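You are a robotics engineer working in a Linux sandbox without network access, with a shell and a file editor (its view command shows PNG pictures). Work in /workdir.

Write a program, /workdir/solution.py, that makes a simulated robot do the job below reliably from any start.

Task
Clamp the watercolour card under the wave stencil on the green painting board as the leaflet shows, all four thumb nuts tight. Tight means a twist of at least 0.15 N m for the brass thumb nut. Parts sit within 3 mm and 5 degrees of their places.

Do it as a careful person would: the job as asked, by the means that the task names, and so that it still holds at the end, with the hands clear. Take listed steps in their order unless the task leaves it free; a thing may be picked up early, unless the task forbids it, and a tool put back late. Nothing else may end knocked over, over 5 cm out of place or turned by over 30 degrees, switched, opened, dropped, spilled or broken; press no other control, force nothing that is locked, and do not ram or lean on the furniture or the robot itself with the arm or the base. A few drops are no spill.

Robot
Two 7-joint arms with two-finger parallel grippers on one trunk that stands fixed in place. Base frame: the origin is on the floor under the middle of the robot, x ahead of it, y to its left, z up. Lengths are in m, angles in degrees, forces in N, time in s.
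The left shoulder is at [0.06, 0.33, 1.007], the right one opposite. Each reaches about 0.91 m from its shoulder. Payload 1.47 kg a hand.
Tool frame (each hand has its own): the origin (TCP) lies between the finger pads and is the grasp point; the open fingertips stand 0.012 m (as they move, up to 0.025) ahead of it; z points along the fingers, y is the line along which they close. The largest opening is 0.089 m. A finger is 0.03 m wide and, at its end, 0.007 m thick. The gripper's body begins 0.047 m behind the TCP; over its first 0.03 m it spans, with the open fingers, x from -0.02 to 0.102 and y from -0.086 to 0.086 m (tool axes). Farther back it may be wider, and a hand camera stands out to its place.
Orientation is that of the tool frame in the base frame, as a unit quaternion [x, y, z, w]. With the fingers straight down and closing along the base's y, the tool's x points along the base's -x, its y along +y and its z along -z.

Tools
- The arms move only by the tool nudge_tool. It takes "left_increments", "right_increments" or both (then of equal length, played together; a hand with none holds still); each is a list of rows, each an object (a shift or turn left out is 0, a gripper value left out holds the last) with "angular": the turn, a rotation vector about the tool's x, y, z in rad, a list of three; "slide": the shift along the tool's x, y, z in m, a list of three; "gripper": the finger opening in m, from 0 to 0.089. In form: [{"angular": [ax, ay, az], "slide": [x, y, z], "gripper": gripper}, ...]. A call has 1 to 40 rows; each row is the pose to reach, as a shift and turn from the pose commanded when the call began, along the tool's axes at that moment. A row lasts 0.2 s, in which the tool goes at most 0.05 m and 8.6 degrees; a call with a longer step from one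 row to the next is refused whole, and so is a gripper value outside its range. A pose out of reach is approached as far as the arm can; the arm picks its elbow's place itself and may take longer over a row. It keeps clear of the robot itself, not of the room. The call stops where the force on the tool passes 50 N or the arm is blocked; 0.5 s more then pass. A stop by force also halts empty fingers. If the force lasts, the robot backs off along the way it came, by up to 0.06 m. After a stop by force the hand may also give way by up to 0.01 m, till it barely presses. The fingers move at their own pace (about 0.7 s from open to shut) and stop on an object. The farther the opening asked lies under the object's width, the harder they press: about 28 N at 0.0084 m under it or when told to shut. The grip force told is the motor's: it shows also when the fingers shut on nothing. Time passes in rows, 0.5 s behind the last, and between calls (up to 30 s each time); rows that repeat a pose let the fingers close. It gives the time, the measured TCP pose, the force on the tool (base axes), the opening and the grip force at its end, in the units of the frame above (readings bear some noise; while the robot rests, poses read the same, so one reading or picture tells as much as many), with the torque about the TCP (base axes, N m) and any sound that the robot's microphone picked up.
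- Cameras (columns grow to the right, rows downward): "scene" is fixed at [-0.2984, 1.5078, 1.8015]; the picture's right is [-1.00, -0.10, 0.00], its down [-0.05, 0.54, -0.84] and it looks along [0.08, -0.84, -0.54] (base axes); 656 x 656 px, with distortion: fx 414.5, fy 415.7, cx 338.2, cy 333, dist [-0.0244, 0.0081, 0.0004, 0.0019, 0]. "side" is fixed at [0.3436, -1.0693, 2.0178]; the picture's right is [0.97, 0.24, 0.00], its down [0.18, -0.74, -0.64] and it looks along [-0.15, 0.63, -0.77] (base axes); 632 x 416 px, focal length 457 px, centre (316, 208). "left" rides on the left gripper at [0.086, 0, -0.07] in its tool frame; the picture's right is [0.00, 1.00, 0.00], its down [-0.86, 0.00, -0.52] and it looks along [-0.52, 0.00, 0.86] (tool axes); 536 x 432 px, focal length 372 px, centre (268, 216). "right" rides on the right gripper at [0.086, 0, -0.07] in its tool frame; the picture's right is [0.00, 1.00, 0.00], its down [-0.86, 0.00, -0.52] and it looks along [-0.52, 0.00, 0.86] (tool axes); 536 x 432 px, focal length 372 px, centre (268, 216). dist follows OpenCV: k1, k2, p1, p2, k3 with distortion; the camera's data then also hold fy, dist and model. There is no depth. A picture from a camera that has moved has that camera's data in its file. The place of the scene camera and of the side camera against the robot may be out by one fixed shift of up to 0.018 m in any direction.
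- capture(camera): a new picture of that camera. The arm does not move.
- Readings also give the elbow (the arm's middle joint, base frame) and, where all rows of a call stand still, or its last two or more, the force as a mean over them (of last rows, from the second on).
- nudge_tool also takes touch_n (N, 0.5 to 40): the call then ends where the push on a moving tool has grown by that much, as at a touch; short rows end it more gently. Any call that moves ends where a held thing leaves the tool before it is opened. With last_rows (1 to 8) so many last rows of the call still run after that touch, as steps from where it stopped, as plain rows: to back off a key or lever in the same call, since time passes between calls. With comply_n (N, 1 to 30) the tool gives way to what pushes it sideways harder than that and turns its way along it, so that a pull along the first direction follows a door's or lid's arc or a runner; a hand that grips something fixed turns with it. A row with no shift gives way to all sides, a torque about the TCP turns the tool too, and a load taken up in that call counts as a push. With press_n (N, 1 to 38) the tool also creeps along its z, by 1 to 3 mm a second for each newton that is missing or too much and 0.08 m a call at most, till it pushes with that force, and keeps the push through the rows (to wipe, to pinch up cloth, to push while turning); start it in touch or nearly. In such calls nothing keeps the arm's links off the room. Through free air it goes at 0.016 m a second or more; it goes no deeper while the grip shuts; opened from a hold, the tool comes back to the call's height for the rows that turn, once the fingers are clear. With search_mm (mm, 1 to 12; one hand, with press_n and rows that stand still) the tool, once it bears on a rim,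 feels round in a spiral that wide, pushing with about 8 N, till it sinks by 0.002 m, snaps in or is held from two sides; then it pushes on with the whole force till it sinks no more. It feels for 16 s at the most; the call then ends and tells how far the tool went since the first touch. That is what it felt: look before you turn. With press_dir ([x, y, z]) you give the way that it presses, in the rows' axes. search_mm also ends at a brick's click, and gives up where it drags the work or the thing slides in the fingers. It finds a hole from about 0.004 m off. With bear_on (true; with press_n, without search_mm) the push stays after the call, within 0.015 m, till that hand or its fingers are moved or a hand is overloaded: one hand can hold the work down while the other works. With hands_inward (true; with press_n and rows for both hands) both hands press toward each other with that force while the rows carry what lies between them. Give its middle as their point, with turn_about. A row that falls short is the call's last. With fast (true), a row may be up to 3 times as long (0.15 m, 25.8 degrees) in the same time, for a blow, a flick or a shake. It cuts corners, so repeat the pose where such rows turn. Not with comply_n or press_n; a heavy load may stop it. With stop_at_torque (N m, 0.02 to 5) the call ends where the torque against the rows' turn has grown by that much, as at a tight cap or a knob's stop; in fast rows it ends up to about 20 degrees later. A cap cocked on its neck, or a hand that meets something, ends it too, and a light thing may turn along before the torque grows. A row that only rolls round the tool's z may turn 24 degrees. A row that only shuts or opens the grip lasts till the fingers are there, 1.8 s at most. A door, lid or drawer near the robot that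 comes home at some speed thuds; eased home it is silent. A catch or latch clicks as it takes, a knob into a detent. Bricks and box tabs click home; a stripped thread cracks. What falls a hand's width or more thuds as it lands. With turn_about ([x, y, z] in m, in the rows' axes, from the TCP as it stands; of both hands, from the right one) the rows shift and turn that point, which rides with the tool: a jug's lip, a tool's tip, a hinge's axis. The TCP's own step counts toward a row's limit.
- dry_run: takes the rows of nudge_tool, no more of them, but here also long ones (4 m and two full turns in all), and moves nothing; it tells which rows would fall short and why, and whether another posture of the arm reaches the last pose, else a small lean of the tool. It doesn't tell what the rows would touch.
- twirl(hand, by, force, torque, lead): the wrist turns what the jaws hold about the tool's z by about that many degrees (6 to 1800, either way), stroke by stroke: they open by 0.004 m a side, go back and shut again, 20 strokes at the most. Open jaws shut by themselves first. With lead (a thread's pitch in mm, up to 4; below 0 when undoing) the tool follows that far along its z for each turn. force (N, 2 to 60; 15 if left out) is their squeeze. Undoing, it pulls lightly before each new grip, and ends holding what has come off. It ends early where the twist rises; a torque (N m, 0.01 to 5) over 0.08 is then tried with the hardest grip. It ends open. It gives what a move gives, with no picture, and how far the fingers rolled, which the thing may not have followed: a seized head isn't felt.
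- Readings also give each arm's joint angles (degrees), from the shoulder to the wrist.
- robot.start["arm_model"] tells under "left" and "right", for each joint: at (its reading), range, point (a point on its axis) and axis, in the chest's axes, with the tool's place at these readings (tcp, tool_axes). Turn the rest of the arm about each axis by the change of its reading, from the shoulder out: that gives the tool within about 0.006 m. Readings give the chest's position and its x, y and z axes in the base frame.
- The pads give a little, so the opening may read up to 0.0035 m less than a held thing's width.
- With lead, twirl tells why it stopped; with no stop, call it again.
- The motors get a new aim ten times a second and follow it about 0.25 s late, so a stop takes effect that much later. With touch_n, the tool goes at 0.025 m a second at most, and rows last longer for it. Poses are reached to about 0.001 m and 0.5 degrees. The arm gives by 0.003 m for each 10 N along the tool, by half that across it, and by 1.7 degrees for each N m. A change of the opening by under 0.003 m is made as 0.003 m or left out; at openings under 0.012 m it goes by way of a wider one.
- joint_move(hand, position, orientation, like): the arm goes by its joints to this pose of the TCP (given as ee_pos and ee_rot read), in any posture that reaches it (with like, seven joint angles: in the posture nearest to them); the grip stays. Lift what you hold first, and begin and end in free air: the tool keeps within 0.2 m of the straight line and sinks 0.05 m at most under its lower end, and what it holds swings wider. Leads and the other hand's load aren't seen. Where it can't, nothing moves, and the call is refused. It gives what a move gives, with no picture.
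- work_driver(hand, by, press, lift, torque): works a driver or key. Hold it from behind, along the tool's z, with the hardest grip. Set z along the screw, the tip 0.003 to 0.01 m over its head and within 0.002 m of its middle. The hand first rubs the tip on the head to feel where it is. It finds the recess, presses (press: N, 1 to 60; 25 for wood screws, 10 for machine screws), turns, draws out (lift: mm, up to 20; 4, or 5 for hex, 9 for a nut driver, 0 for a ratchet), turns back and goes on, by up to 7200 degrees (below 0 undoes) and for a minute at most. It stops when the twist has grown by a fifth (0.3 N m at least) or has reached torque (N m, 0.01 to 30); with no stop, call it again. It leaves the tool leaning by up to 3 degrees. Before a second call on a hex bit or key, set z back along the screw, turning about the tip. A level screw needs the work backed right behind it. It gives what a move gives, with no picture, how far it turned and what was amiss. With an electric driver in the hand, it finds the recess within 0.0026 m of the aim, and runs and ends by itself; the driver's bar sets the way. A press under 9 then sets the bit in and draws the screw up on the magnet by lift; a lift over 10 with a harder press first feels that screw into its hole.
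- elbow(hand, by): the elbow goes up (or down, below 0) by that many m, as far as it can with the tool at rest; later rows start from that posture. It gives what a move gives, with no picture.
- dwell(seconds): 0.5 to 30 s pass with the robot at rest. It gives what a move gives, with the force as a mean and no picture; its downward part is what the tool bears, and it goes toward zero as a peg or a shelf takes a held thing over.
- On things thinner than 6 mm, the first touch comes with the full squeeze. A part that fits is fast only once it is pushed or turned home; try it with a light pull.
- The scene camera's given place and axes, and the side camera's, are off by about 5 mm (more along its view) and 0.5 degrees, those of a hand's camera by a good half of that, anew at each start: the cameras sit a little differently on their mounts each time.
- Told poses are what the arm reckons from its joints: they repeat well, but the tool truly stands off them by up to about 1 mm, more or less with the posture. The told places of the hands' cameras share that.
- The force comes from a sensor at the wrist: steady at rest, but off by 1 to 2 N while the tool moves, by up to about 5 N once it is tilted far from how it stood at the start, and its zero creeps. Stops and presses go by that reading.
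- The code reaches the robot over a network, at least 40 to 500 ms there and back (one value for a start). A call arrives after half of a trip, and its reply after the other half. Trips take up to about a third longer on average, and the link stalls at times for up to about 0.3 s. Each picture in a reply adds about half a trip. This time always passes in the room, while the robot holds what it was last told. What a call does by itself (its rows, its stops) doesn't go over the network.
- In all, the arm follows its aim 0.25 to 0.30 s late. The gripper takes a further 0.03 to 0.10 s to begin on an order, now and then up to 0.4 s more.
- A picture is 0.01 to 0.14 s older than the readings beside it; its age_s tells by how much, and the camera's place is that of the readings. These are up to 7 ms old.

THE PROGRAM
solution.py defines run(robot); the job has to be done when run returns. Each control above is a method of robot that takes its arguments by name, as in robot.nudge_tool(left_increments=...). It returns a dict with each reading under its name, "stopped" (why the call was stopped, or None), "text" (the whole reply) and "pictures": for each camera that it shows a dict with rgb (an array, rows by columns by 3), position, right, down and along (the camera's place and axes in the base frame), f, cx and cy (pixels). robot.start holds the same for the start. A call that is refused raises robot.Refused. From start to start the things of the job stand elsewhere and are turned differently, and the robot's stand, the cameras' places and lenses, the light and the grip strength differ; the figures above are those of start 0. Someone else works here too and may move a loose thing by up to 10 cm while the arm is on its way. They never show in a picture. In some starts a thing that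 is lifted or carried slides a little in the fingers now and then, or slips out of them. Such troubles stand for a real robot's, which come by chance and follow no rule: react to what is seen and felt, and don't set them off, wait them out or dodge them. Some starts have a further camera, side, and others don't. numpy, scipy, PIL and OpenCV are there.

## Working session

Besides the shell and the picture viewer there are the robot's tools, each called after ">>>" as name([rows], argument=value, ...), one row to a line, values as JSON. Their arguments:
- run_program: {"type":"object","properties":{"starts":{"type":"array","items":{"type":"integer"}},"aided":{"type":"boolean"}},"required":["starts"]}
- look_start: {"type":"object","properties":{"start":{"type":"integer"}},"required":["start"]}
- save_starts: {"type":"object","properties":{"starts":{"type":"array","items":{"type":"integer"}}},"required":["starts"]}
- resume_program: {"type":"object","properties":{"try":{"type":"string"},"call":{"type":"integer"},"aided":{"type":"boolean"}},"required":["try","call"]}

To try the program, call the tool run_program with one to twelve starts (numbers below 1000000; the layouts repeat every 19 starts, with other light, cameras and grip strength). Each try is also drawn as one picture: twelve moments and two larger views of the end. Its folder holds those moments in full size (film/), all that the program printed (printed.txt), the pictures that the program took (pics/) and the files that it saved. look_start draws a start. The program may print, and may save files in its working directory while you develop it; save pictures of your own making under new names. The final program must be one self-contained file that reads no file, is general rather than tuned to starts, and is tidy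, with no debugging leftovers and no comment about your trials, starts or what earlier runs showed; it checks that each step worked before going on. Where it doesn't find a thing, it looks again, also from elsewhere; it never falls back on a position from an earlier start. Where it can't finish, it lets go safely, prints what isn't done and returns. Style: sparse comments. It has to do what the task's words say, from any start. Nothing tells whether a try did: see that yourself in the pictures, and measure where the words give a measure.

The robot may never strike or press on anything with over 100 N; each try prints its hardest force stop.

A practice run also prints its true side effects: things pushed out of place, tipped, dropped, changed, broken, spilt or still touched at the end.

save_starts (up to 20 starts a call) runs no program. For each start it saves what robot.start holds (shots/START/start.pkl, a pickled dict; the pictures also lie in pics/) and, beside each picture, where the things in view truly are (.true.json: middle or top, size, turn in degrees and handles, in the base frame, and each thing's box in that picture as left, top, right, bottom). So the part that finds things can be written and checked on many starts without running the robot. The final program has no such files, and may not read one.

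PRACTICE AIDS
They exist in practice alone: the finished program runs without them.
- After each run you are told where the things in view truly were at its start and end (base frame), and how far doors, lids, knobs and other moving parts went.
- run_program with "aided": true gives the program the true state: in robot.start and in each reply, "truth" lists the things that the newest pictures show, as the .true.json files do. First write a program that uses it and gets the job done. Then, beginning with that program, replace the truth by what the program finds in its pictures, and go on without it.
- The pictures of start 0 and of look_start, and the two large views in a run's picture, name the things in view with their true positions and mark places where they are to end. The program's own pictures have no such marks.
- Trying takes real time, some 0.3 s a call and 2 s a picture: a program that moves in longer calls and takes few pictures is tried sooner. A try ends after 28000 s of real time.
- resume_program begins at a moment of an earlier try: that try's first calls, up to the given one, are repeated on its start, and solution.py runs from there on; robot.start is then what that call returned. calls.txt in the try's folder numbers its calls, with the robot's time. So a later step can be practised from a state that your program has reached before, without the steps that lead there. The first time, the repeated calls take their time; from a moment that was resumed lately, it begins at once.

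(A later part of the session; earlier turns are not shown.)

```bash
cd /workdir && cat src/job.py
```

```text
SURVEY = {"right": ((0.56, -0.42), (0.72, -0.36), (0.72, -0.12), (0.56, -0.18), (0.58, 0.02)),
          "left": ((0.58, 0.4), (0.7, 0.24), (0.56, 0.22), (0.62, 0.04))}
SEATS = ([Thing(STENCIL, 0.018 * UP, np.eye(3))]
         + [Thing(BAR, (x, 0, 0.02), np.eye(3)) for x in (-0.068, 0.068)]
         + [Thing(NUT, stud + 0.03 * UP, np.eye(3)) for stud in STUDS])
NAMES = {STENCIL: "the stencil", BAR: "a clamp bar", NUT: "a thumb nut"}
PITCH = 1.0
TIGHT = 0.22


class Lost(Exception):
    """A thing is not where it was thought to be."""


class Unfinished(Exception):
    pass


class Job:
    def __init__(self, robot):
        self.robot, self.scene = robot, Scene()
        self.arms = [Arm(robot, "right"), Arm(robot, "left")]
        self.surveys = 0
        self.card_laid = False

    # Moving

    def travel(self, arm, p, R):
        """Swing to a pose, rising as far as the way requires."""
        points = hand_points(arm.width, arm.width)[::2]
        if arm.held:
            points = np.vstack([points, arm.held.outline])
        ends = [self.scene.clearance(hand_at(*pose, points)) for pose in ((arm.p, arm.R), (p, R))]
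        routes = []
        for rise in (0, 0.03, 0.06, 0.1, 0.15, 0.22):
            level = max(min(arm.p[2], p[2]) + rise, 0 if self.scene.board else 1.03)
            start = arm.drawn_in(at_height(arm.p, level), arm.R) if level > arm.p[2] else arm.p
            end = arm.drawn_in(at_height(p, level), R) if level > p[2] else p
            q = arm.posture(end, R)
            if q is not None:
                path = [(arm.forward(arm.q + t * (q - arm.q)), (1 - t) * (start - arm.p))
                        for t in np.linspace(0, 1, 25)]
                gap = self.scene.clearance(np.array([hand_at(f[0] + lift, f[1], points) for f, lift in path])).min()
                routes.append((gap, start, end, q))
                if gap > min(0.025, min(ends) - 0.003):
                    break
        if not routes:
            raise Lost
        _, start, end, q = max(routes, key=lambda route: route[0])
        if start is not arm.p:
            arm.slide(start, hold=0)
            self.check_hold(arm)
        stopped = arm.swing(end, R, q)
        self.check_hold(arm)
        if end is not p:
            stopped = stopped or arm.slide(p, R)
            self.check_hold(arm)
        if stopped and np.linalg.norm(arm.p - p) > 0.01:
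            raise Lost

    def go(self, arm, p, R):
        if np.linalg.norm(p - arm.p) < 0.03 and angle(arm.R.T @ R) < 15:
            arm.slide(p, R)
            self.check_hold(arm)
        else:
            self.travel(arm, p, R)

    def park(self, arm):
        place = np.array([0.4, 0.5 * arm.side, 1.08])
        if np.linalg.norm(arm.p - place) > 0.03:
            self.travel(arm, place, arm.R if arm.held and reaches(arm, place, arm.R) else tool_down(180))

    def make_way(self, arm):
        for other in self.arms:
            if other is not arm:
                self.park(other)

    def check_hold(self, arm):
        if arm.held and arm.width < 0.4 * arm.held.shape.size.min():
            arm.held = None
            raise Lost

    def let_go(self, arm, opening, back=0.05):
        arm.grip(opening)
        arm.held = None
        arm.slide(arm.drawn_in(arm.p - back * arm.R[:, 2], arm.R), step=0.025)

    # Looking

    def look(self, arm):
        picture = self.robot.capture(camera=arm.hand)["pictures"][arm.hand]
        view = View(arm, picture, arm.p, arm.R, arm.width)
        if arm.held and arm.held.shape in GRIPS:
            self.refit_held(arm, view)
            view.hide(arm.held.moved(arm.p, arm.R).outline)
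        return view

    def refit_held(self, arm, view):
        part = arm.held.moved(arm.p, arm.R)
        spreads = {NUT: (0.0006, 0.0015, 0.001, 4, 0, 0), BAR: (0.0006, 0.002, 0.0015, 2, 0, 0.4),
                   STENCIL: (0.0015, 0.0015, 0.001, 1, 1, 1.5)}
        fit = refine(part, [view], spreads[part.shape], prior=0.003)
        if fit.score < 0.5:
            wide = [refine(part.turned(turn(arm.R[:, 1], a)), [view], 2.5 * np.array(spreads[part.shape]))
                    for a in (-15, 0, 15)]
            fit = best([fit, *(way for way in wide if way.score > fit.score + 0.05)])
        if fit.score > 0.3:
            arm.held = fit.seen_from(arm.p, arm.R)

    def view_from(self, arm, point, turned, distance, lean=0):
        """Look at a point; turned is the camera's heading, counted from straight outward."""
        R = tool_down(bearing(point - arm.shoulder) + turned, lean)
        p = point - R @ ([0.086, 0, -0.07] + distance * unit([-0.4, 0, 1]))
        self.travel(arm, arm.drawn_in(p, R), R)
        return self.look(arm)

    def sweep(self, arm):
        self.make_way(arm)
        if not arm.held:
            arm.grip(0.089)
        shift = np.array([0, 0.04, -0.04])[self.surveys % 3]
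        views = []
        for x, y in SURVEY[arm.hand]:
            R = tool_down(180, -31)
            self.travel(arm, arm.drawn_in(np.array([x - abs(shift) / 2, y + shift, 1.06]), R), R)
            views.append(self.look(arm) if arm.grey is not None or not arm.held else None)
        if arm.grey is None:
            arm.grey = table_grey(views)
        return views

    def calibrate(self):
        """Fit each hand camera's mount to the board's frame line."""
        for _ in range(3):
            self.scene.board, sweeps = None, {arm: self.sweep(arm) for arm in self.arms}
            self.surveys += 1
            if self.scene.find_board(sweeps[self.arms[0]], True) or self.scene.find_board(sweeps[self.arms[1]], True):
                board = self.scene.board
                for arm, views in sweeps.items():
                    arm.mount = fit_board(board, views, (10, 5, 3, 2), True).mount
                self.scene.find_fixtures(sum(sweeps.values(), []))
                for arm, views in sweeps.items():
                    self.make_way(arm)
                    close = [self.view_from(arm, board.middle, *how)
                             for how in ((180, 0.24, -15), (80, 0.21), (-80, 0.22))]
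                    fit = fit_board(board, views + close, (12, 6, 3, 2, 2), True)
                    if fit.score < 0.7:
                        break
                    arm.mount, self.scene.board = fit.mount, fit
                else:
                    return self.take_stock(sum(sweeps.values(), []))
        raise Unfinished("the painting board was not found")

    def survey(self):
        free = [arm for arm in self.arms if not arm.held or arm.held.shape in (BAR, NUT)]
        views = sum((self.sweep(arm) for arm in free), [])
        self.surveys += 1
        self.scene.find_board(views)
        self.take_stock(views, (0.004, 0.02))

    def take_stock(self, views, heights=(0.004,)):
        scene = self.scene
        scene.loose = []
        scene.find_fixtures(views)
        in_use = scene.fitted + [arm.held for arm in self.arms if arm.held]
        for shape in (STENCIL, BAR, NUT):
            count = sum(seat.shape is shape for seat in SEATS) - sum(part.shape is shape for part in in_use)
            if count:
                scene.loose += scene.find(shape, views, WORK_AREA, count, (0.016,) if shape is STENCIL else heights)

    def refit_board(self, *views):
        board = fit_board(self.scene.board, views, (12, 6, 3, 2))
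        if board.score < 0.35:
            raise Lost
        self.scene.board = board

    def refit_part(self, part, view):
        scene = self.scene
        reach = 0.025 + part.shape.size.max() * 0.6
        height = part.p[2] - TABLE
        found = scene.find(part.shape, part.views + [view], around(part.middle, reach), 2, (height,))
        fit = min(found, key=lambda thing: np.linalg.norm(thing.middle - part.middle), default=None)
        if fit and np.linalg.norm(fit.middle - part.middle) < 0.025:
            if fit.tilt < 1:
                fit = refine(fit, [view], (0.0007, 0.0007, 0, 0, 0, 0.3), (1.0,), 0.005)
            if rating(fit, [view]) > LEAST_SCORE[part.shape]:
                part.p, part.R, part.score, part.views = fit.p, fit.R, fit.score, part.views + [view]
                return
        raise Lost

    # Taking and putting down

    def grasp(self, part, seat=None):
        """Close a hand on the part; None if no grasp will do."""
        arms, avoid, looks = self.arms, [], 0
        while len(avoid) < 4:
            plan = plan_grasp(self.scene, arms, part, seat, avoid)
            if plan is None:
                return None
            arm, p, R = plan[:3]
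            hover = p - HOVER * R[:, 2]
            arrived = looks and np.linalg.norm(arm.p - hover) < 0.012 and angle(arm.R.T @ R) < 12
            self.make_way(arm)
            if not arrived:
                self.go(arm, hover, R)
                if looks < 3:
                    arm.grip(0.07)
                    self.refit_part(part, self.look(arm))
                    looks += 1
                    continue
            arm.slide(p - 0.028 * R[:, 2], R, grip=plan.opening, step=0.012, hold=2)
            arm.slide(p, R, step=0.002, touch_n=4)
            if np.linalg.norm(arm.p - p) < 0.004:
                if arm.reply["stopped"]:
                    arm.slide(arm.p - 0.002 * R[:, 2])
                arm.grip(0)
                if self.note_hold(arm, part):
                    return arm
            self.let_go(arm, plan.opening, HOVER)
            part.views, looks = [], 0
            avoid.append(R)
        raise Lost

    def note_hold(self, arm, part):
        """Work out how the part sits between the pads, which square it up."""
        held = part.seen_from(arm.p, arm.R)
        width = GRIPS[part.shape][1]
        if not 0.009 < arm.width < width + 0.004:
            return False
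        if arm.width < 0.8 * width:
            axis, wanted = held.R[:, 2], Y * np.sign(held.R[1, 2])
        elif part.shape is not BAR:
            axis, wanted = held.R[:, 2], unit(held.R[:, 2] * [1, 0, 1])
        elif arm.width < width + 0.0008:
            axis, wanted = held.R[:, 0], Y * np.sign(held.R[1, 0])
        else:
            axis, wanted = held.R[:, 1], unit(held.R[:, 1] * [1, 0, 1])
        held = held.turned(swivel(axis, wanted))
        if part.shape is NUT and abs(held.R[1, 2]) < 0.5:
            held = held.turned(swivel(held.R[:, 0], Y))
        held.p[1] -= held.middle[1]
        arm.held = held
        return True

    def pick_up(self, part, seat=None):
        arm = self.grasp(part, seat)
        if arm:
            self.scene.loose.remove(part)
            arm.slide(arm.drawn_in(arm.p + 0.05 * UP, arm.R), step=0.015)
            self.check_hold(arm)
            self.look(arm)
        return arm

    def set_down(self, arm, seat=None):
        """Lay the held part flat where it can be taken anew for its seat."""
        options = []
        for spot in free_spots(self.scene, arm.held.shape):
            pose = plan_set_down(self.scene, arm, spot)
            if pose:
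                again = plan_grasp(self.scene, self.arms, spot, seat) if seat else None
                options.append((pose[0] + (again.cost if again else 20), *pose[1:], spot))
        if not options:
            raise Unfinished("there is no room to lay a part down")
        _, p, R, spot = min(options, key=lambda option: option[0])
        self.travel(arm, p + 0.04 * UP, R)
        arm.slide(p + 0.008 * UP, R, step=0.012)
        arm.slide(p - 0.001 * UP, R, step=0.001, touch_n=3)
        self.let_go(arm, arm.width + 0.012)
        spot.score = 0.5
        self.scene.loose.append(spot)
        return spot

    # The card

    def card_grip(self, arm, card, leans):
        foot = card.world(0.012 * UP) - 0.012 * UP
        outward = card.R[:, 1] * np.sign(card.R[:, 1] @ (foot - arm.shoulder))
        for lean, flip in product(leans, (90, -90)):
            tip = turn(np.cross(outward, UP), lean)
            R = tip @ tool_down(bearing(outward) + flip)
            p = foot + 0.116 * tip[:, 2] if lean < 5 else card.world(0.116 * UP)
            if arm.slack(p + 0.025 * UP, R) > 0.006 and reaches(arm, p, R, 0.025 * UP):
                return p, R
        return None

    def take_card(self):
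        scene = self.scene
        for _ in range(3):
            card = scene.fixtures.get(STANDING_CARD)
            if card is None:
                raise Lost
            arm = min(self.arms, key=lambda arm: stud_distance(arm, card.p))
            self.make_way(arm)
            pose = self.card_grip(arm, card, (0, 1.5, 3, 10, 15, 20))
            if pose is None:
                raise Unfinished("the card is out of reach")
            p, R = pose
            self.travel(arm, arm.drawn_in(p + 0.05 * UP, R), R)
            fit = refine(card, [self.look(arm)], (0.0005, 0.002, 0, 1, 0, 0.7), prior=0.01)
            if fit.score < 0.3:
                raise Lost
            p, R = self.card_grip(arm, fit, (0, 1.5, 3, 10, 15, 20)) or pose
            arm.slide(p - 0.024 * R[:, 2], R, grip=0.04, step=0.012, hold=2)
            if arm.slide(p, R, step=0.002, touch_n=4):
                self.let_go(arm, 0.04)
                raise Lost
            if R[2, 2] > -0.995:
                self.draw_rest_nearer(arm, fit)
                continue
            arm.grip(0)
            if arm.width < 0.001:
                self.let_go(arm, 0.04)
                raise Lost
            held = fit.seen_from(arm.p, arm.R)
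            across = X * np.sign(held.R[0, 0])
            arm.held = Thing(STANDING_CARD, held.p * [1, 0, 1], np.column_stack([across, np.cross(-UP, across), -UP]))
            del scene.fixtures[STANDING_CARD]
            arm.slide(arm.p - 0.025 * arm.R[:, 2], step=0.005, hold=0)
            arm.slide(arm.drawn_in(arm.p + 0.045 * UP, arm.R), step=0.02)
            self.check_hold(arm)
            return arm
        raise Lost

    def draw_rest_nearer(self, arm, card):
        """With the fingers loosely round the card, draw its rest into reach."""
        need = min(stud_distance(arm, card.p) - 0.71, 0.035)
        way = unit(at_height(-arm.R[:, 2], 0))
        arm.grip(0.014)
        arm.slide(arm.p + (need + 0.016) * way, step=0.002, touch_n=12)
        self.let_go(arm, 0.04)
        self.scene.find_fixtures(self.sweep(arm))

    def lay_card(self, arm):
        scene = self.scene
        self.make_way(arm)
        self.refit_board(self.view_from(arm, scene.board.middle, -80, 0.33))
        for _, p, R in plan_card_lay(scene, arm):
            try:
                self.travel(arm, p + 0.05 * UP, R)
            except self.robot.Refused:
                continue
            arm.slide(p + 0.008 * UP, R, step=0.015)
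            arm.slide(p, R, step=0.002, touch_n=3)
            self.check_hold(arm)
            arm.rows([{"gripper": width} for width in (0.02, 0.04, 0.06, 0.07)])
            arm.held = None
            arm.slide(arm.p - 0.03 * arm.R[:, 2], step=0.015, hold=0)
            arm.slide(arm.drawn_in(arm.p + 0.06 * UP, arm.R))
            return
        raise Unfinished("the card cannot be laid on the board")

    def see_card(self, arm):
        """The flat card in the board's frame, or None."""
        scene = self.scene
        views = [self.view_from(arm, scene.board.middle, turned, 0.25) for turned in (-80, 80)]
        self.refit_board(*views)
        card = scene.on_board(Thing(CARD, 0.016 * UP, np.eye(3)))
        guesses = [card] + proposals(CARD, views, card.p[2], around(card.p, 0.16), 2)
        fits = [refine(guess, views, (0.002, 0.002, 0.0005, 0.5, 0.5, 1.5)) for guess in guesses]
        fit = best(fit for fit in fits if colour_share(fit, views) > 0.8)
        return fit.seen_from(scene.board.p, scene.board.R) if fit and fit.score > LEAST_SCORE[CARD] else None

    def fit_card(self):
        arm = next((arm for arm in self.arms if arm.held), None)
        if arm is None and STANDING_CARD in self.scene.fixtures:
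            arm = self.take_card()
        if arm:
            self.lay_card(arm)
        arm = arm or min(self.arms, key=lambda arm: stud_distance(arm, self.scene.board.p))
        self.make_way(arm)
        card = self.see_card(arm)
        if card is None:
            raise Lost
        self.card_laid = True

    # The stencil, the bars and the nuts

    def line_up(self, arm, seat):
        """Bring the held part just above the studs and return the tool pose at its seat, or None."""
        self.make_way(arm)
        rise = (STUD_TOP - seat.p[2]) * UP
        pose = seat_pose(self.scene, arm, arm.held, seat)
        if pose:
            self.go(arm, pose[0] + rise + 0.018 * UP, pose[1])
            view = self.look(arm)
            if seat.shape is not STENCIL:
                self.refit_board(view)
            pose = seat_pose(self.scene, arm, arm.held, seat)
        if pose:
            self.go(arm, pose[0] + rise + 0.004 * UP, pose[1])
            arm.slide(pose[0] + rise + 0.003 * UP, pose[1])
            self.check_hold(arm)
        return pose

    def press_down(self, arm, rows, force, **options):
        arm.rows(rows, press_n=force, press_dir=(arm.R.T @ -UP).tolist(), **options)
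        self.check_hold(arm)

    def lower_over_studs(self, arm, seat, p, R, attempt):
        arm.slide(p - 0.002 * UP, R, step=0.001, touch_n=3)
        self.check_hold(arm)
        on_top = p[2] + STUD_TOP - seat.p[2] - 0.004
        if arm.p[2] > on_top:
            self.press_down(arm, [{}] * 5, 5, search_mm=3)
        if p[2] + 0.0015 < arm.p[2] < on_top:
            self.press_down(arm, [{}] * 8, 6)
        if arm.p[2] > p[2] + 0.004:
            return False
        self.let_go(arm, arm.width + 0.012, 0.07)
        return True

    def start_thread(self, arm, seat, p, R, attempt):
        arm.slide(p + 0.002 * UP, R, step=0.001, touch_n=3)
        if attempt:
            self.press_down(arm, [{}] * 5, 5, search_mm=3)
        stroke = [{"angular": [0, 0, a]} for a in np.radians(np.arange(1, 38) * 8.0)]
        self.press_down(arm, stroke, 3, turn_about=(arm.held.p * [1, 1, 0]).tolist())
        place = arm.p
        caught = arm.slide(place + 0.005 * UP, step=0.001, touch_n=3)
        self.check_hold(arm)
        if caught:
            arm.slide(place)
            arm.grip(0.035)
            nut, arm.held = arm.held.moved(arm.p, arm.R), None
            arm.slide(at_height(nut.p, self.scene.board.p[2] + STUD_TOP + 0.028))
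        return bool(caught)

    def tighten(self, arm, seat):
        lowest = self.scene.on_board(seat).p[2] + 0.0285
        for _ in range(5):
            if arm.p[2] < lowest:
                arm.slide(at_height(arm.p, lowest))
            lead = min(PITCH, 200 * (arm.p[2] - lowest) + 0.05)
            stopped = arm.read(self.robot.twirl(hand=arm.hand, by=1800, lead=lead, torque=TIGHT))
            if stopped and "torque asked" in stopped:
                break
        else:
            raise Unfinished("a thumb nut does not tighten")
        self.let_go(arm, 0.04, 0.07)

    def check_seated(self, seat):
        """Look whether the part sits on its seat; if not, it counts as loose again."""
        scene = self.scene
        arm = min(self.arms, key=lambda arm: np.linalg.norm(arm.p - scene.board.p))
        self.make_way(arm)
        view = self.view_from(arm, scene.board.middle, -80, 0.26)
        self.refit_board(view)
        goal = scene.on_board(seat)
        fit = refine(goal, [view], (0.001, 0.001, 0.001, 0, 0, 0.5), prior=0.003)
        if fit.score < 0.4 or np.linalg.norm((fit.p - goal.p)[:2]) > 0.003:
            scene.fitted.remove(seat)
            raise Lost
        return fit

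    def fit_part(self, seat):
        scene = self.scene
        arm = next((arm for arm in self.arms if arm.held), None)
        part, attempt = None, 0
        for _ in range(5):
            if seat in scene.fitted:
                return self.check_seated(seat)
            if arm is None:
                parts = [part] if part else [thing for thing in scene.loose if thing.shape is seat.shape]
                part, goal = choose_part(scene, self.arms, parts, seat)
                arm = part and (self.pick_up(part, goal) or self.pick_up(part))
                if arm is None:
                    raise Lost
            pose = self.line_up(arm, seat)
            if pose is None:
                if seat.shape is STENCIL:
                    raise Unfinished("the stencil cannot be brought over the board")
                arm, part = None, self.set_down(arm, seat)
            elif (self.start_thread if seat.shape is NUT else self.lower_over_studs)(arm, seat, *pose, attempt):
                if seat.shape is NUT:
                    self.tighten(arm, seat)
                scene.fitted.append(seat)
            else:
                arm.slide(arm.drawn_in(arm.p + 0.03 * UP, arm.R), step=0.008)
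                attempt += 1
        raise Lost

    def bring_board_into_reach(self):
        """Draw the board by the stencil's knob."""
        scene = self.scene
        for _ in range(3):
            shift = plan_drag(scene, self.arms)
            if shift is None or not shift.any():
                return
            stencil = scene.on_board(scene.fitted.pop(0))
            scene.loose.append(stencil)
            try:
                arm = self.grasp(stencil)
            finally:
                scene.loose.remove(stencil)
                scene.fitted.insert(0, SEATS[0])
            if arm is None:
                return
            start, arm.held = arm.p, None
            arm.slide(arm.p + shift, step=0.005, touch_n=20)
            scene.board.p += at_height(arm.p - start, 0)
            self.let_go(arm, 0.034)
            self.refit_board(self.view_from(arm, scene.board.middle, -80, 0.28))

    def step(self, action, *arguments):
        """Try a step, taking stock anew whenever something has gone astray."""
        for attempt in range(5):
            try:
                if attempt:
                    self.survey()
                return action(*arguments)
            except (Lost, self.robot.Refused):
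                pass
        raise Unfinished("a part could not be found or fitted")

    def work(self):
        self.calibrate()
        if not self.card_laid:
            self.step(self.fit_card)
        for seat in SEATS:
            if seat not in self.scene.fitted:
                if seat.shape is not STENCIL:
                    self.step(self.bring_board_into_reach)
                self.step(self.fit_part, seat)

    def finish(self):
        for arm in self.arms:
            if arm.held:
                arm.slide(at_height(arm.p, TABLE + 0.02), step=0.01, touch_n=3)
                self.let_go(arm, arm.width + 0.012)
            self.park(arm)


def run(robot):
    job = Job(robot)
    try:
        job.work()
    except (Unfinished, Lost, robot.Refused) as trouble:
        left = [] if job.card_laid else ["the card"]
        left += [NAMES[seat.shape] for seat in SEATS if seat not in job.scene.fitted]
        print(f"Stopped: {trouble}. Not fitted: {', '.join(left)}.")
    job.finish()
```

```bash
cd /workdir && cat src/vision.py
```

```text
class View:
    """One picture of a hand camera, with the fingers masked out."""

    def __init__(self, arm, picture, p, R, width):
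        self.arm, self.p, self.R, self.width = arm, p, R, width
        self.rgb = picture["rgb"].astype(np.float32)
        self.f, self.centre = picture["f"], np.array([picture["cx"], picture["cy"]]) - 0.5
        self.told_place = np.array(picture["position"])
        told = np.column_stack([picture["right"], picture["down"], picture["along"]])
        self.told_axes = Rotation.from_matrix(told).as_matrix()
        self.cache = {}
        self.free = np.ones(self.rgb.shape[:2], np.float32)
        sections = ((0.014, 0.009, fingertip(width) + 0.003), (0.018, 0.022, -0.015), (0.022, 0.05, -0.045))
        for side in (-1, 1):
            corners = [(sx * x, side * (width / 2 + y), z)
                       for x, thick, z in sections for sx in (-1, 1) for y in (-0.001, thick)]
            self.hide(p + corners @ R.T)

    def hide(self, corners):
        hull = cv2.convexHull(self.project(corners).astype(np.int32))
        cv2.fillConvexPoly(self.free, hull, 0)

    def pose(self, mount=None):
        mount = self.arm.mount if mount is None else mount
        return (self.told_place + self.told_axes @ mount[3:],
                self.told_axes @ Rotation.from_rotvec(mount[:3]).as_matrix())

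    def project(self, points, mount=None):
        place, axes = self.pose(mount)
        d = (points - place) @ axes
        return d[..., :2] / np.maximum(d[..., 2:], 0.01) * self.f + self.centre

    @staticmethod
    def pick(image, uv):
        uv = np.atleast_3d(uv).astype(np.float32) if uv.ndim == 3 else uv[None].astype(np.float32)
        return cv2.remap(image, uv, None, cv2.INTER_LINEAR)

    def colours(self, points, blur=1.0):
        """Colours at a grid of points, the table's grey being 1, and which of them are in view."""
        uv = self.project(points)
        image = cv2.GaussianBlur(self.rgb, (0, 0), blur) / self.arm.grey
        return self.pick(image, uv), self.pick(self.free, uv) > 0.99

    def edges(self, blur, distance):
        blur *= 2 if distance < 0.19 else 1.5 if distance < 0.26 else 1
        if blur not in self.cache:
            self.cache[blur] = edge_tensor(self.rgb / self.arm.grey, blur)
        return self.cache[blur]


def edge_tensor(image, blur):
    """Colour gradient tensor (xx, xy, yy), scaled to about 1 on the crest of any clear edge."""
    smooth = cv2.GaussianBlur(np.sqrt(image + 0.05), (0, 0), blur)
    gx, gy = (cv2.Scharr(smooth, -1, *order) / 32 for order in ((1, 0), (0, 1)))
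    tensor = np.dstack([(gx * gx).sum(2), (gx * gy).sum(2), (gy * gy).sum(2)])
    size = 2 * int(1.5 * blur + 0.5) + 1
    crest = cv2.dilate(tensor[..., 0] + tensor[..., 2], np.ones((size, size), np.uint8))
    crest = cv2.GaussianBlur(crest, (0, 0), blur)
    return tensor / (crest + (0.025 / blur) ** 2)[..., None]


def table_grey(views):
    pixels = np.concatenate([view.rgb[::4, ::4][view.free[::4, ::4] > 0] for view in views]) + 1
    grey = np.median(pixels, 0)
    for _ in range(3):
        c = pixels / grey
        grey = np.median(pixels[(c.max(1) < 1.15 * c.min(1)) & (np.abs(np.log(c.mean(1))) < 0.35)], 0)
    return grey


def green(c):
    return (c[..., 1] > 1.25 * c[..., 0]) & (c[..., 1] > c[..., 2])


def blue(c):
    return (c[..., 2] > 1.25 * c[..., 0]) & (c[..., 2] > 1.1 * c[..., 1])


def wood(c):
    return (c[..., 0] > 1.3 * c[..., 2]) & (c[..., 0] > 1.08 * c[..., 1])


def brass(c):
    return (c[..., 1] > 1.8 * c[..., 2]) & (c[..., 0] > c[..., 1]) | (c[..., 1] > 1.75)


def neutral(c):
    return c.max(-1) < 1.3 * c.min(-1)


def pale(c):
    return neutral(c) & (c.mean(-1) > 1.1)


class Shape:
    """A thing's edges and solid parts, measured from the middle of its underside."""

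    def __init__(self, size, colour, patch, yaws=(0, 180)):
        self.size, self.colour, self.yaws = np.array(size), colour, yaws
        self.patch = np.array(patch, float)
        self.edge = np.zeros((0, 4, 3))
        self.solids = []

    def line(self, a, b, faces, count):
        """An edge shows where one of its two faces does."""
        a, b = np.array(a, float), np.array(b, float)
        rows = [(a + (b - a) * t, unit(b - a), *faces) for t in (np.arange(count) + 0.5) / count]
        self.edge = np.concatenate([self.edge, rows])
        return self

    def ring(self, centre, radius, face, count, wall=True):
        for out in map(heading, np.arange(count) * 360 / count):
            row = (centre + radius * out, np.cross(UP, out), face * UP, out if wall else face * UP)
            self.edge = np.concatenate([self.edge, [row]])
        return self

    def rim(self, z, face, counts):
        for axis, count in enumerate(counts):
            along, out = np.eye(3)[axis], np.eye(3)[1 - axis]
            for side in (-1, 1):
                middle = side * out * self.size / 2 + z * UP
                half = along * self.size / 2
                self.line(middle - half, middle + half, (face * UP, side * out), count)
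        return self

    def holes(self, centres, radius, z, face, count):
        for centre in centres:
            self.ring(at_height(centre, z), radius, face, count, wall=False)
        return self

    def solid(self, size=None, foot=(0, 0, 0), rounded=False):
        half = np.array(self.size if size is None else size) / 2
        self.solids.append((foot + half * UP, half, rounded))
        return self


def patch(xs, ys, z):
    return [(x, y, z) for x in xs for y in ys]


X, Y = np.eye(3)[:2]
STUDS = np.array(patch((-0.068, 0.068), (-0.052, 0.052), 0))
BAR_HOLES = np.array(patch([0], (-0.052, 0.052), 0))
STUD_TOP = 0.038

BOARD = Shape((0.19, 0.2, 0.018), green, patch((-0.082, 0.082), (-0.07, 0, 0.07), 0.018), (0, 90))
BOARD.rim(0.018, 1, (16, 16)).solid()
for stud in STUDS:
    BOARD.solid((0.006, 0.006, STUD_TOP), stud, True)

PLATE = Shape((0.18, 0.19, 0.008), wood, patch((-0.08, 0, 0.08), (-0.085, 0, 0.085), 0.008))
PLATE.rim(0.008, 1, (16, 16)).rim(0, -1, (4, 4)).solid()

REST = Shape((0.19, 0.22, 0.008), wood, patch((-0.089, 0.089), (-0.09, -0.03, 0.03, 0.09), 0.008))
REST.rim(0.008, 1, (16, 16)).rim(0, -1, (4, 4)).solid()
REST.solid((0.17, 0.032, 0.028), (0, 0.092, 0)).solid((0.105, 0.15, 0.016), (0, -0.028, 0))
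SLOT = np.array([0, 0.092, 0.012])

CARD = Shape((0.108, 0.14, 0.002), neutral, patch((-0.04, 0, 0.04), (-0.05, 0, 0.05), 0.002))
CARD.rim(0.002, 1, (16, 16)).solid()

STANDING_CARD = Shape((0.14, 0.002, 0.108), pale, patch((-0.05, 0, 0.05), [0], 0.108)).solid()
for side in (-1, 1):
    STANDING_CARD.line((-0.07, side * 0.0012, 0.108), (0.07, side * 0.0012, 0.108), (UP, side * Y), 20)
    STANDING_CARD.line((side * 0.07, 0, 0.02), (side * 0.07, 0, 0.108), (Y, -Y), 14)

STENCIL = Shape((0.158, 0.152, 0.002), blue, patch((-0.055, 0.055), (-0.068, -0.03, 0.03, 0.068), 0.002))
STENCIL.rim(0.002, 1, (14, 14)).holes(STUDS, 0.00365, 0.002, 1, 12)
STENCIL.solid().solid((0.016, 0.016, 0.022), rounded=True)

BAR = Shape((0.0178, 0.143, 0.01), neutral, patch([0], np.linspace(-0.04, 0.04, 5), 0.01))
BAR.rim(0.01, 1, (5, 14)).rim(0, -1, (3, 8)).solid()
BAR.holes(BAR_HOLES, 0.0038, 0.01, 1, 12).holes(BAR_HOLES, 0.0038, 0, -1, 12)

NUT = Shape((0.025, 0.025, 0.014), brass, [0.008 * heading(a) + 0.012 * UP for a in range(0, 360, 60)], (0, 1))
NUT.ring(0.014 * UP, 0.0124, 1, 32).ring(0.0053 * UP, 0.0124, -1, 24).holes([UP], 0.0037, 0.014, 1, 16)
NUT.ring(0 * UP, 0.0075, -1, 16, wall=False).holes([UP], 0.0037, 0, -1, 16).solid(rounded=True)

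LEAFLET_FOOT = Shape((0.42, 0.02, 0), pale, patch(np.linspace(-0.2, 0.2, 15), [0.006], 0), (-135, -45))
LEAFLET_FOOT.line(-0.21 * X, 0.21 * X, (UP, UP), 60)
LEAFLET = Shape((0.42, 0.3, 0), pale, []).solid((0.46, 0.6, 0.15), (0, 0, -0.15))
LEAFLET_SLOPE = 63


class Thing:
    def __init__(self, shape, p, R, score=0.0):
        self.shape, self.p, self.R, self.score = shape, np.array(p, float), R, score
        self.views = []

    @property
    def yaw(self):
        return bearing(self.R[:, 0])

    @property
    def tilt(self):
        return np.degrees(np.arccos(np.clip(self.R[2, 2], -1, 1)))

    @property
    def middle(self):
        return self.world(self.shape.size * UP / 2)

    def world(self, points):
        return self.p + np.asarray(points) @ self.R.T

    @property
    def outline(self):
        return self.world(self.shape.edge[:, 0])

    def local(self, points):
        return (points - self.p) @ self.R

    def moved(self, p, R):
        """This thing, taken as given in a frame that stands at p, R."""
        return Thing(self.shape, p + R @ self.p, R @ self.R, self.score)

    def seen_from(self, p, R):
        return Thing(self.shape, (self.p - p) @ R, R.T @ self.R, self.score)

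    def turned(self, R):
        """This thing, turned about its middle."""
        return Thing(self.shape, self.middle + R @ (self.p - self.middle), R @ self.R, self.score)

    def distance(self, points):
        local, nearest = self.local(points), np.inf
        for centre, half, rounded in self.shape.solids:
            d = np.abs(local - centre)
            if rounded:
                d[..., 0], d[..., 1] = np.hypot(d[..., 0], d[..., 1]), 0
            d -= half
            nearest = np.minimum(nearest, np.linalg.norm(d.clip(0), axis=-1) + d.max(-1).clip(None, 0))
        return nearest


def match(shape, places, turns, views, blur):
    """For many poses at once: the edge support of the visible model points, and their number."""
    points, tangents, face_a, face_b = (shape.edge[:, i] @ turns.transpose(0, 2, 1) for i in range(4))
    points = points + places[:, None]
    support, count = np.zeros(len(places)), np.zeros(len(places))
    for view in views:
        place, axes = view.pose()
        ray = place - points
        facing = np.maximum((face_a * ray).sum(-1), (face_b * ray).sum(-1)) / np.linalg.norm(ray[0, 0])
        d, t = -ray @ axes, tangents @ axes
        xy = d[..., :2] / np.maximum(d[..., 2:], 0.01)
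        tx, ty = np.moveaxis(t[..., :2] - xy * t[..., 2:], -1, 0)
        uv = xy * view.f + view.centre
        xx, xy, yy = np.moveaxis(view.pick(view.edges(blur, d[0, :, 2].mean()), uv), -1, 0)
        across = (xx * ty * ty - 2 * xy * tx * ty + yy * tx * tx) / (tx * tx + ty * ty + 1e-9)
        weight = np.clip(facing / 0.2, 0, 1) * view.pick(view.free, uv)
        support += (weight * across).sum(1)
        count += weight.sum(1)
    return support, count


def seen_in(thing, views):
    uv = [view.project(thing.outline) for view in views]
    return [view for view, at in zip(views, uv) if view.pick(view.free, at).mean() > 0.3]


def rating(thing, views):
    support, count = match(thing.shape, thing.p[None], thing.R[None], views, 1.0)
    return support[0] / (count[0] + 5)


def refine(thing, views, spread, blurs=(2.5, 1.0), prior=0.0):
    """The best pose near a guess; spread holds the doubt in x, y, z (m) and about them (degrees)."""
    views = seen_in(thing, views)
    if not views:
        return Thing(thing.shape, thing.p, thing.R)
    rng = np.random.default_rng(0)
    scale = np.r_[spread[:3], np.radians(spread[3:])]
    mean, cov = np.zeros(6), np.eye(6)

    def poses(draws):
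        turns = thing.R @ Rotation.from_rotvec(draws[:, 3:] * scale[3:]).as_matrix()
        pivot = thing.shape.size * UP / 2
        return thing.middle + draws[:, :3] * scale[:3] @ thing.R.T - turns @ pivot, turns

    for blur in blurs:
        for _ in range(7):
            draws = rng.multivariate_normal(mean, cov, 160)
            draws[0] = mean
            support, count = match(thing.shape, *poses(draws), views, blur)
            merit = (support - 0.35 * count) / len(thing.shape.edge) - prior * (draws**2).sum(1)
            best = draws[np.argsort(-merit)[:20]]
            cov = 0.2 * cov + 0.8 * (best - mean).T @ (best - mean) / len(best) + 1e-6 * np.eye(6)
            mean = best.mean(0)
    places, turns = poses(mean[None])
    fitted = Thing(thing.shape, places[0], turns[0])
    fitted.score = rating(fitted, views)
    return fitted


def colour_share(thing, views, points=None):
    points = (thing.world(thing.shape.patch) if points is None else points)[None]
    hits = [thing.shape.colour(c[seen]) for c, seen in (view.colours(points) for view in views)]
    hits = np.concatenate(hits)
    return hits.mean() if len(hits) else 0.0


def plan_grid(low, high, z, cell):
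    xs, ys = np.arange(low[0], high[0], cell), np.arange(low[1], high[1], cell)
    return np.dstack([*np.meshgrid(xs, ys), np.full((len(ys), len(xs)), z)])


def proposals(shape, views, z, area, count):
    """Level poses at which the shape's top outline fits the pictures best, laid flat at height z."""
    cell = 0.002
    grid = plan_grid(*area, z + shape.size[2], cell)
    field, tint, cover = np.zeros(grid.shape[:2], complex), np.zeros(grid.shape[:2]), 0.3
    for view in views:
        pixel = np.linalg.norm(view.pose()[0][2] - z) / view.f
        colours, seen = view.colours(grid, max(0.6, 0.4 * cell / pixel))
        seen = cv2.erode(seen.astype(np.uint8), np.ones((5, 5), np.uint8))
        xx, xy, yy = np.moveaxis(edge_tensor(colours, 0.9), -1, 0)
        field += seen * (xx - yy + 2j * xy)
        tint += seen * shape.colour(colours)
        cover = cover + seen
    size = [cv2.getOptimalDFTSize(n + 120) for n in field.shape]
    field, tint = fft.fft2((field / cover).astype(np.complex64), size), fft.rfft2(tint / cover, size)
    top = shape.edge[shape.edge[:, 2, 2] > 0.9]
    yaws = np.arange(*shape.yaws, 2.5)
    fits = []
    for yaw in yaws:
        edge = top @ turn(UP, yaw).T
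        outline, inside = np.zeros(size, np.complex64), np.zeros(size, np.float32)
        spots = tuple(np.round(-edge[:, 0, 1::-1] / cell).astype(int).T)
        np.add.at(outline, spots, -(edge[:, 1, 0] - 1j * edge[:, 1, 1]) ** 2 / len(edge))
        spots = tuple(np.round(-(shape.patch @ turn(UP, yaw).T)[:, 1::-1] / cell).astype(int).T)
        np.add.at(inside, spots, 1 / len(shape.patch))
        fit = fft.ifft2(field * fft.fft2(outline)).real * fft.irfft2(tint * fft.rfft2(inside), size)
        fits.append(fit[:grid.shape[0], :grid.shape[1]].astype(np.float32))
    best, which = np.max(fits, 0), np.argmax(fits, 0)
    found = []
    for _ in range(count):
        i, j = np.unravel_index(best.argmax(), best.shape)
        if best[i, j] < 0.04:
            break
        found.append(Thing(shape, at_height(grid[i, j], z), turn(UP, yaws[which[i, j]]), best[i, j]))
        cv2.circle(best, (j, i), 8, 0, -1)
    return found


def ruler_points():
    side = [(s * 0.0888, t, 0, 0, 1, 0) for s in (-1, 1) for t in np.arange(-0.092, 0.0921, 0.0015)]
    ends = [(t, s * 0.094, 0, 1, 0, 0) for s in (-1, 1) for t in np.arange(-0.087, 0.0871, 0.0015)]
    return np.array(side + ends).reshape(-1, 2, 3) + [[0, 0, BOARD.size[2]], [0, 0, 0]]


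RULER = ruler_points()


def ruler_marks(view, board, mount, reach):
    """Where the board's yellow frame line crosses the normals of its expected image."""
    uv = view.project(board.world(RULER[:, 0]), mount)
    along = unit(view.project(board.world(RULER[:, 0] + 0.001 * RULER[:, 1]), mount) - uv)
    normal = along[:, ::-1] * [-1, 1]
    steps = np.arange(-reach - 4, reach + 4.01, 0.5)
    probes = uv[:, None] + steps[:, None] * normal[:, None]
    red, grn, blu = np.moveaxis(view.pick(view.rgb / view.arm.grey, probes), -1, 0)
    ridge = -gaussian_filter1d(red - 0.5 * blu, 2.4, axis=1, order=2)
    ridge[(grn < 1.12 * blu) | (grn < 0.9 * red) | (view.pick(view.free, probes) < 0.99)] = -1
    ridge[:, :8] = ridge[:, -8:] = -1
    i, k = np.arange(len(uv)), np.clip(ridge.argmax(1), 1, len(steps) - 2)
    before, peak, after = ridge[i, k - 1], ridge[i, k], ridge[i, k + 1]
    good = (peak > 0.003) & (before > 0) & (after > 0)
    offset = steps[k] + 0.25 * (before - after) / np.where(good, before - 2 * peak + after - 1e-9, -1)
    return i[good], (uv + normal * offset[:, None])[good], normal[good]


def fit_board(board, views, reaches=(8, 4, 2), calibrate=False):
    """The board's place from its frame line; to calibrate, the camera's mount is fitted too."""
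    scale = np.array([0.01, 0.01, 3.0, 0.005, 0.005, 0.005, 0.003, 0.003, 0.005])

    def unpack(x):
        placed = Thing(BOARD, board.p + [x[0], x[1], 0], turn(UP, board.yaw + x[2]))
        return placed, x[3:] if calibrate else None

    def misfit(x):
        placed, mount = unpack(x)
        points = placed.world(RULER[:, 0])
        return np.concatenate([((view.project(points[i], mount) - at) * normal).sum(1)
                               for view, (i, at, normal) in zip(views, marks)])

    def cost(x, soft):
        errors = misfit(x)
        return np.r_[np.sign(errors) * soft * np.sqrt(np.log1p((errors / soft) ** 2)), x / scale[:len(x)]]

    x = np.r_[0, 0, 0, views[0].arm.mount] if calibrate else np.zeros(3)
    for reach in reaches:
        marks = [ruler_marks(view, *unpack(x), reach) for view in views]
        x = least_squares(cost, x, x_scale=scale[:len(x)], args=(max(0.3, reach / 6),), max_nfev=30).x
    placed, mount = unpack(x)
    expected = sum(view.pick(view.free, view.project(placed.world(RULER[:, 0]), mount)).sum() for view in views)
    placed.score = (np.abs(misfit(x)) < 0.8).sum() / (expected + 60)
    placed.mount = mount
    return placed
```

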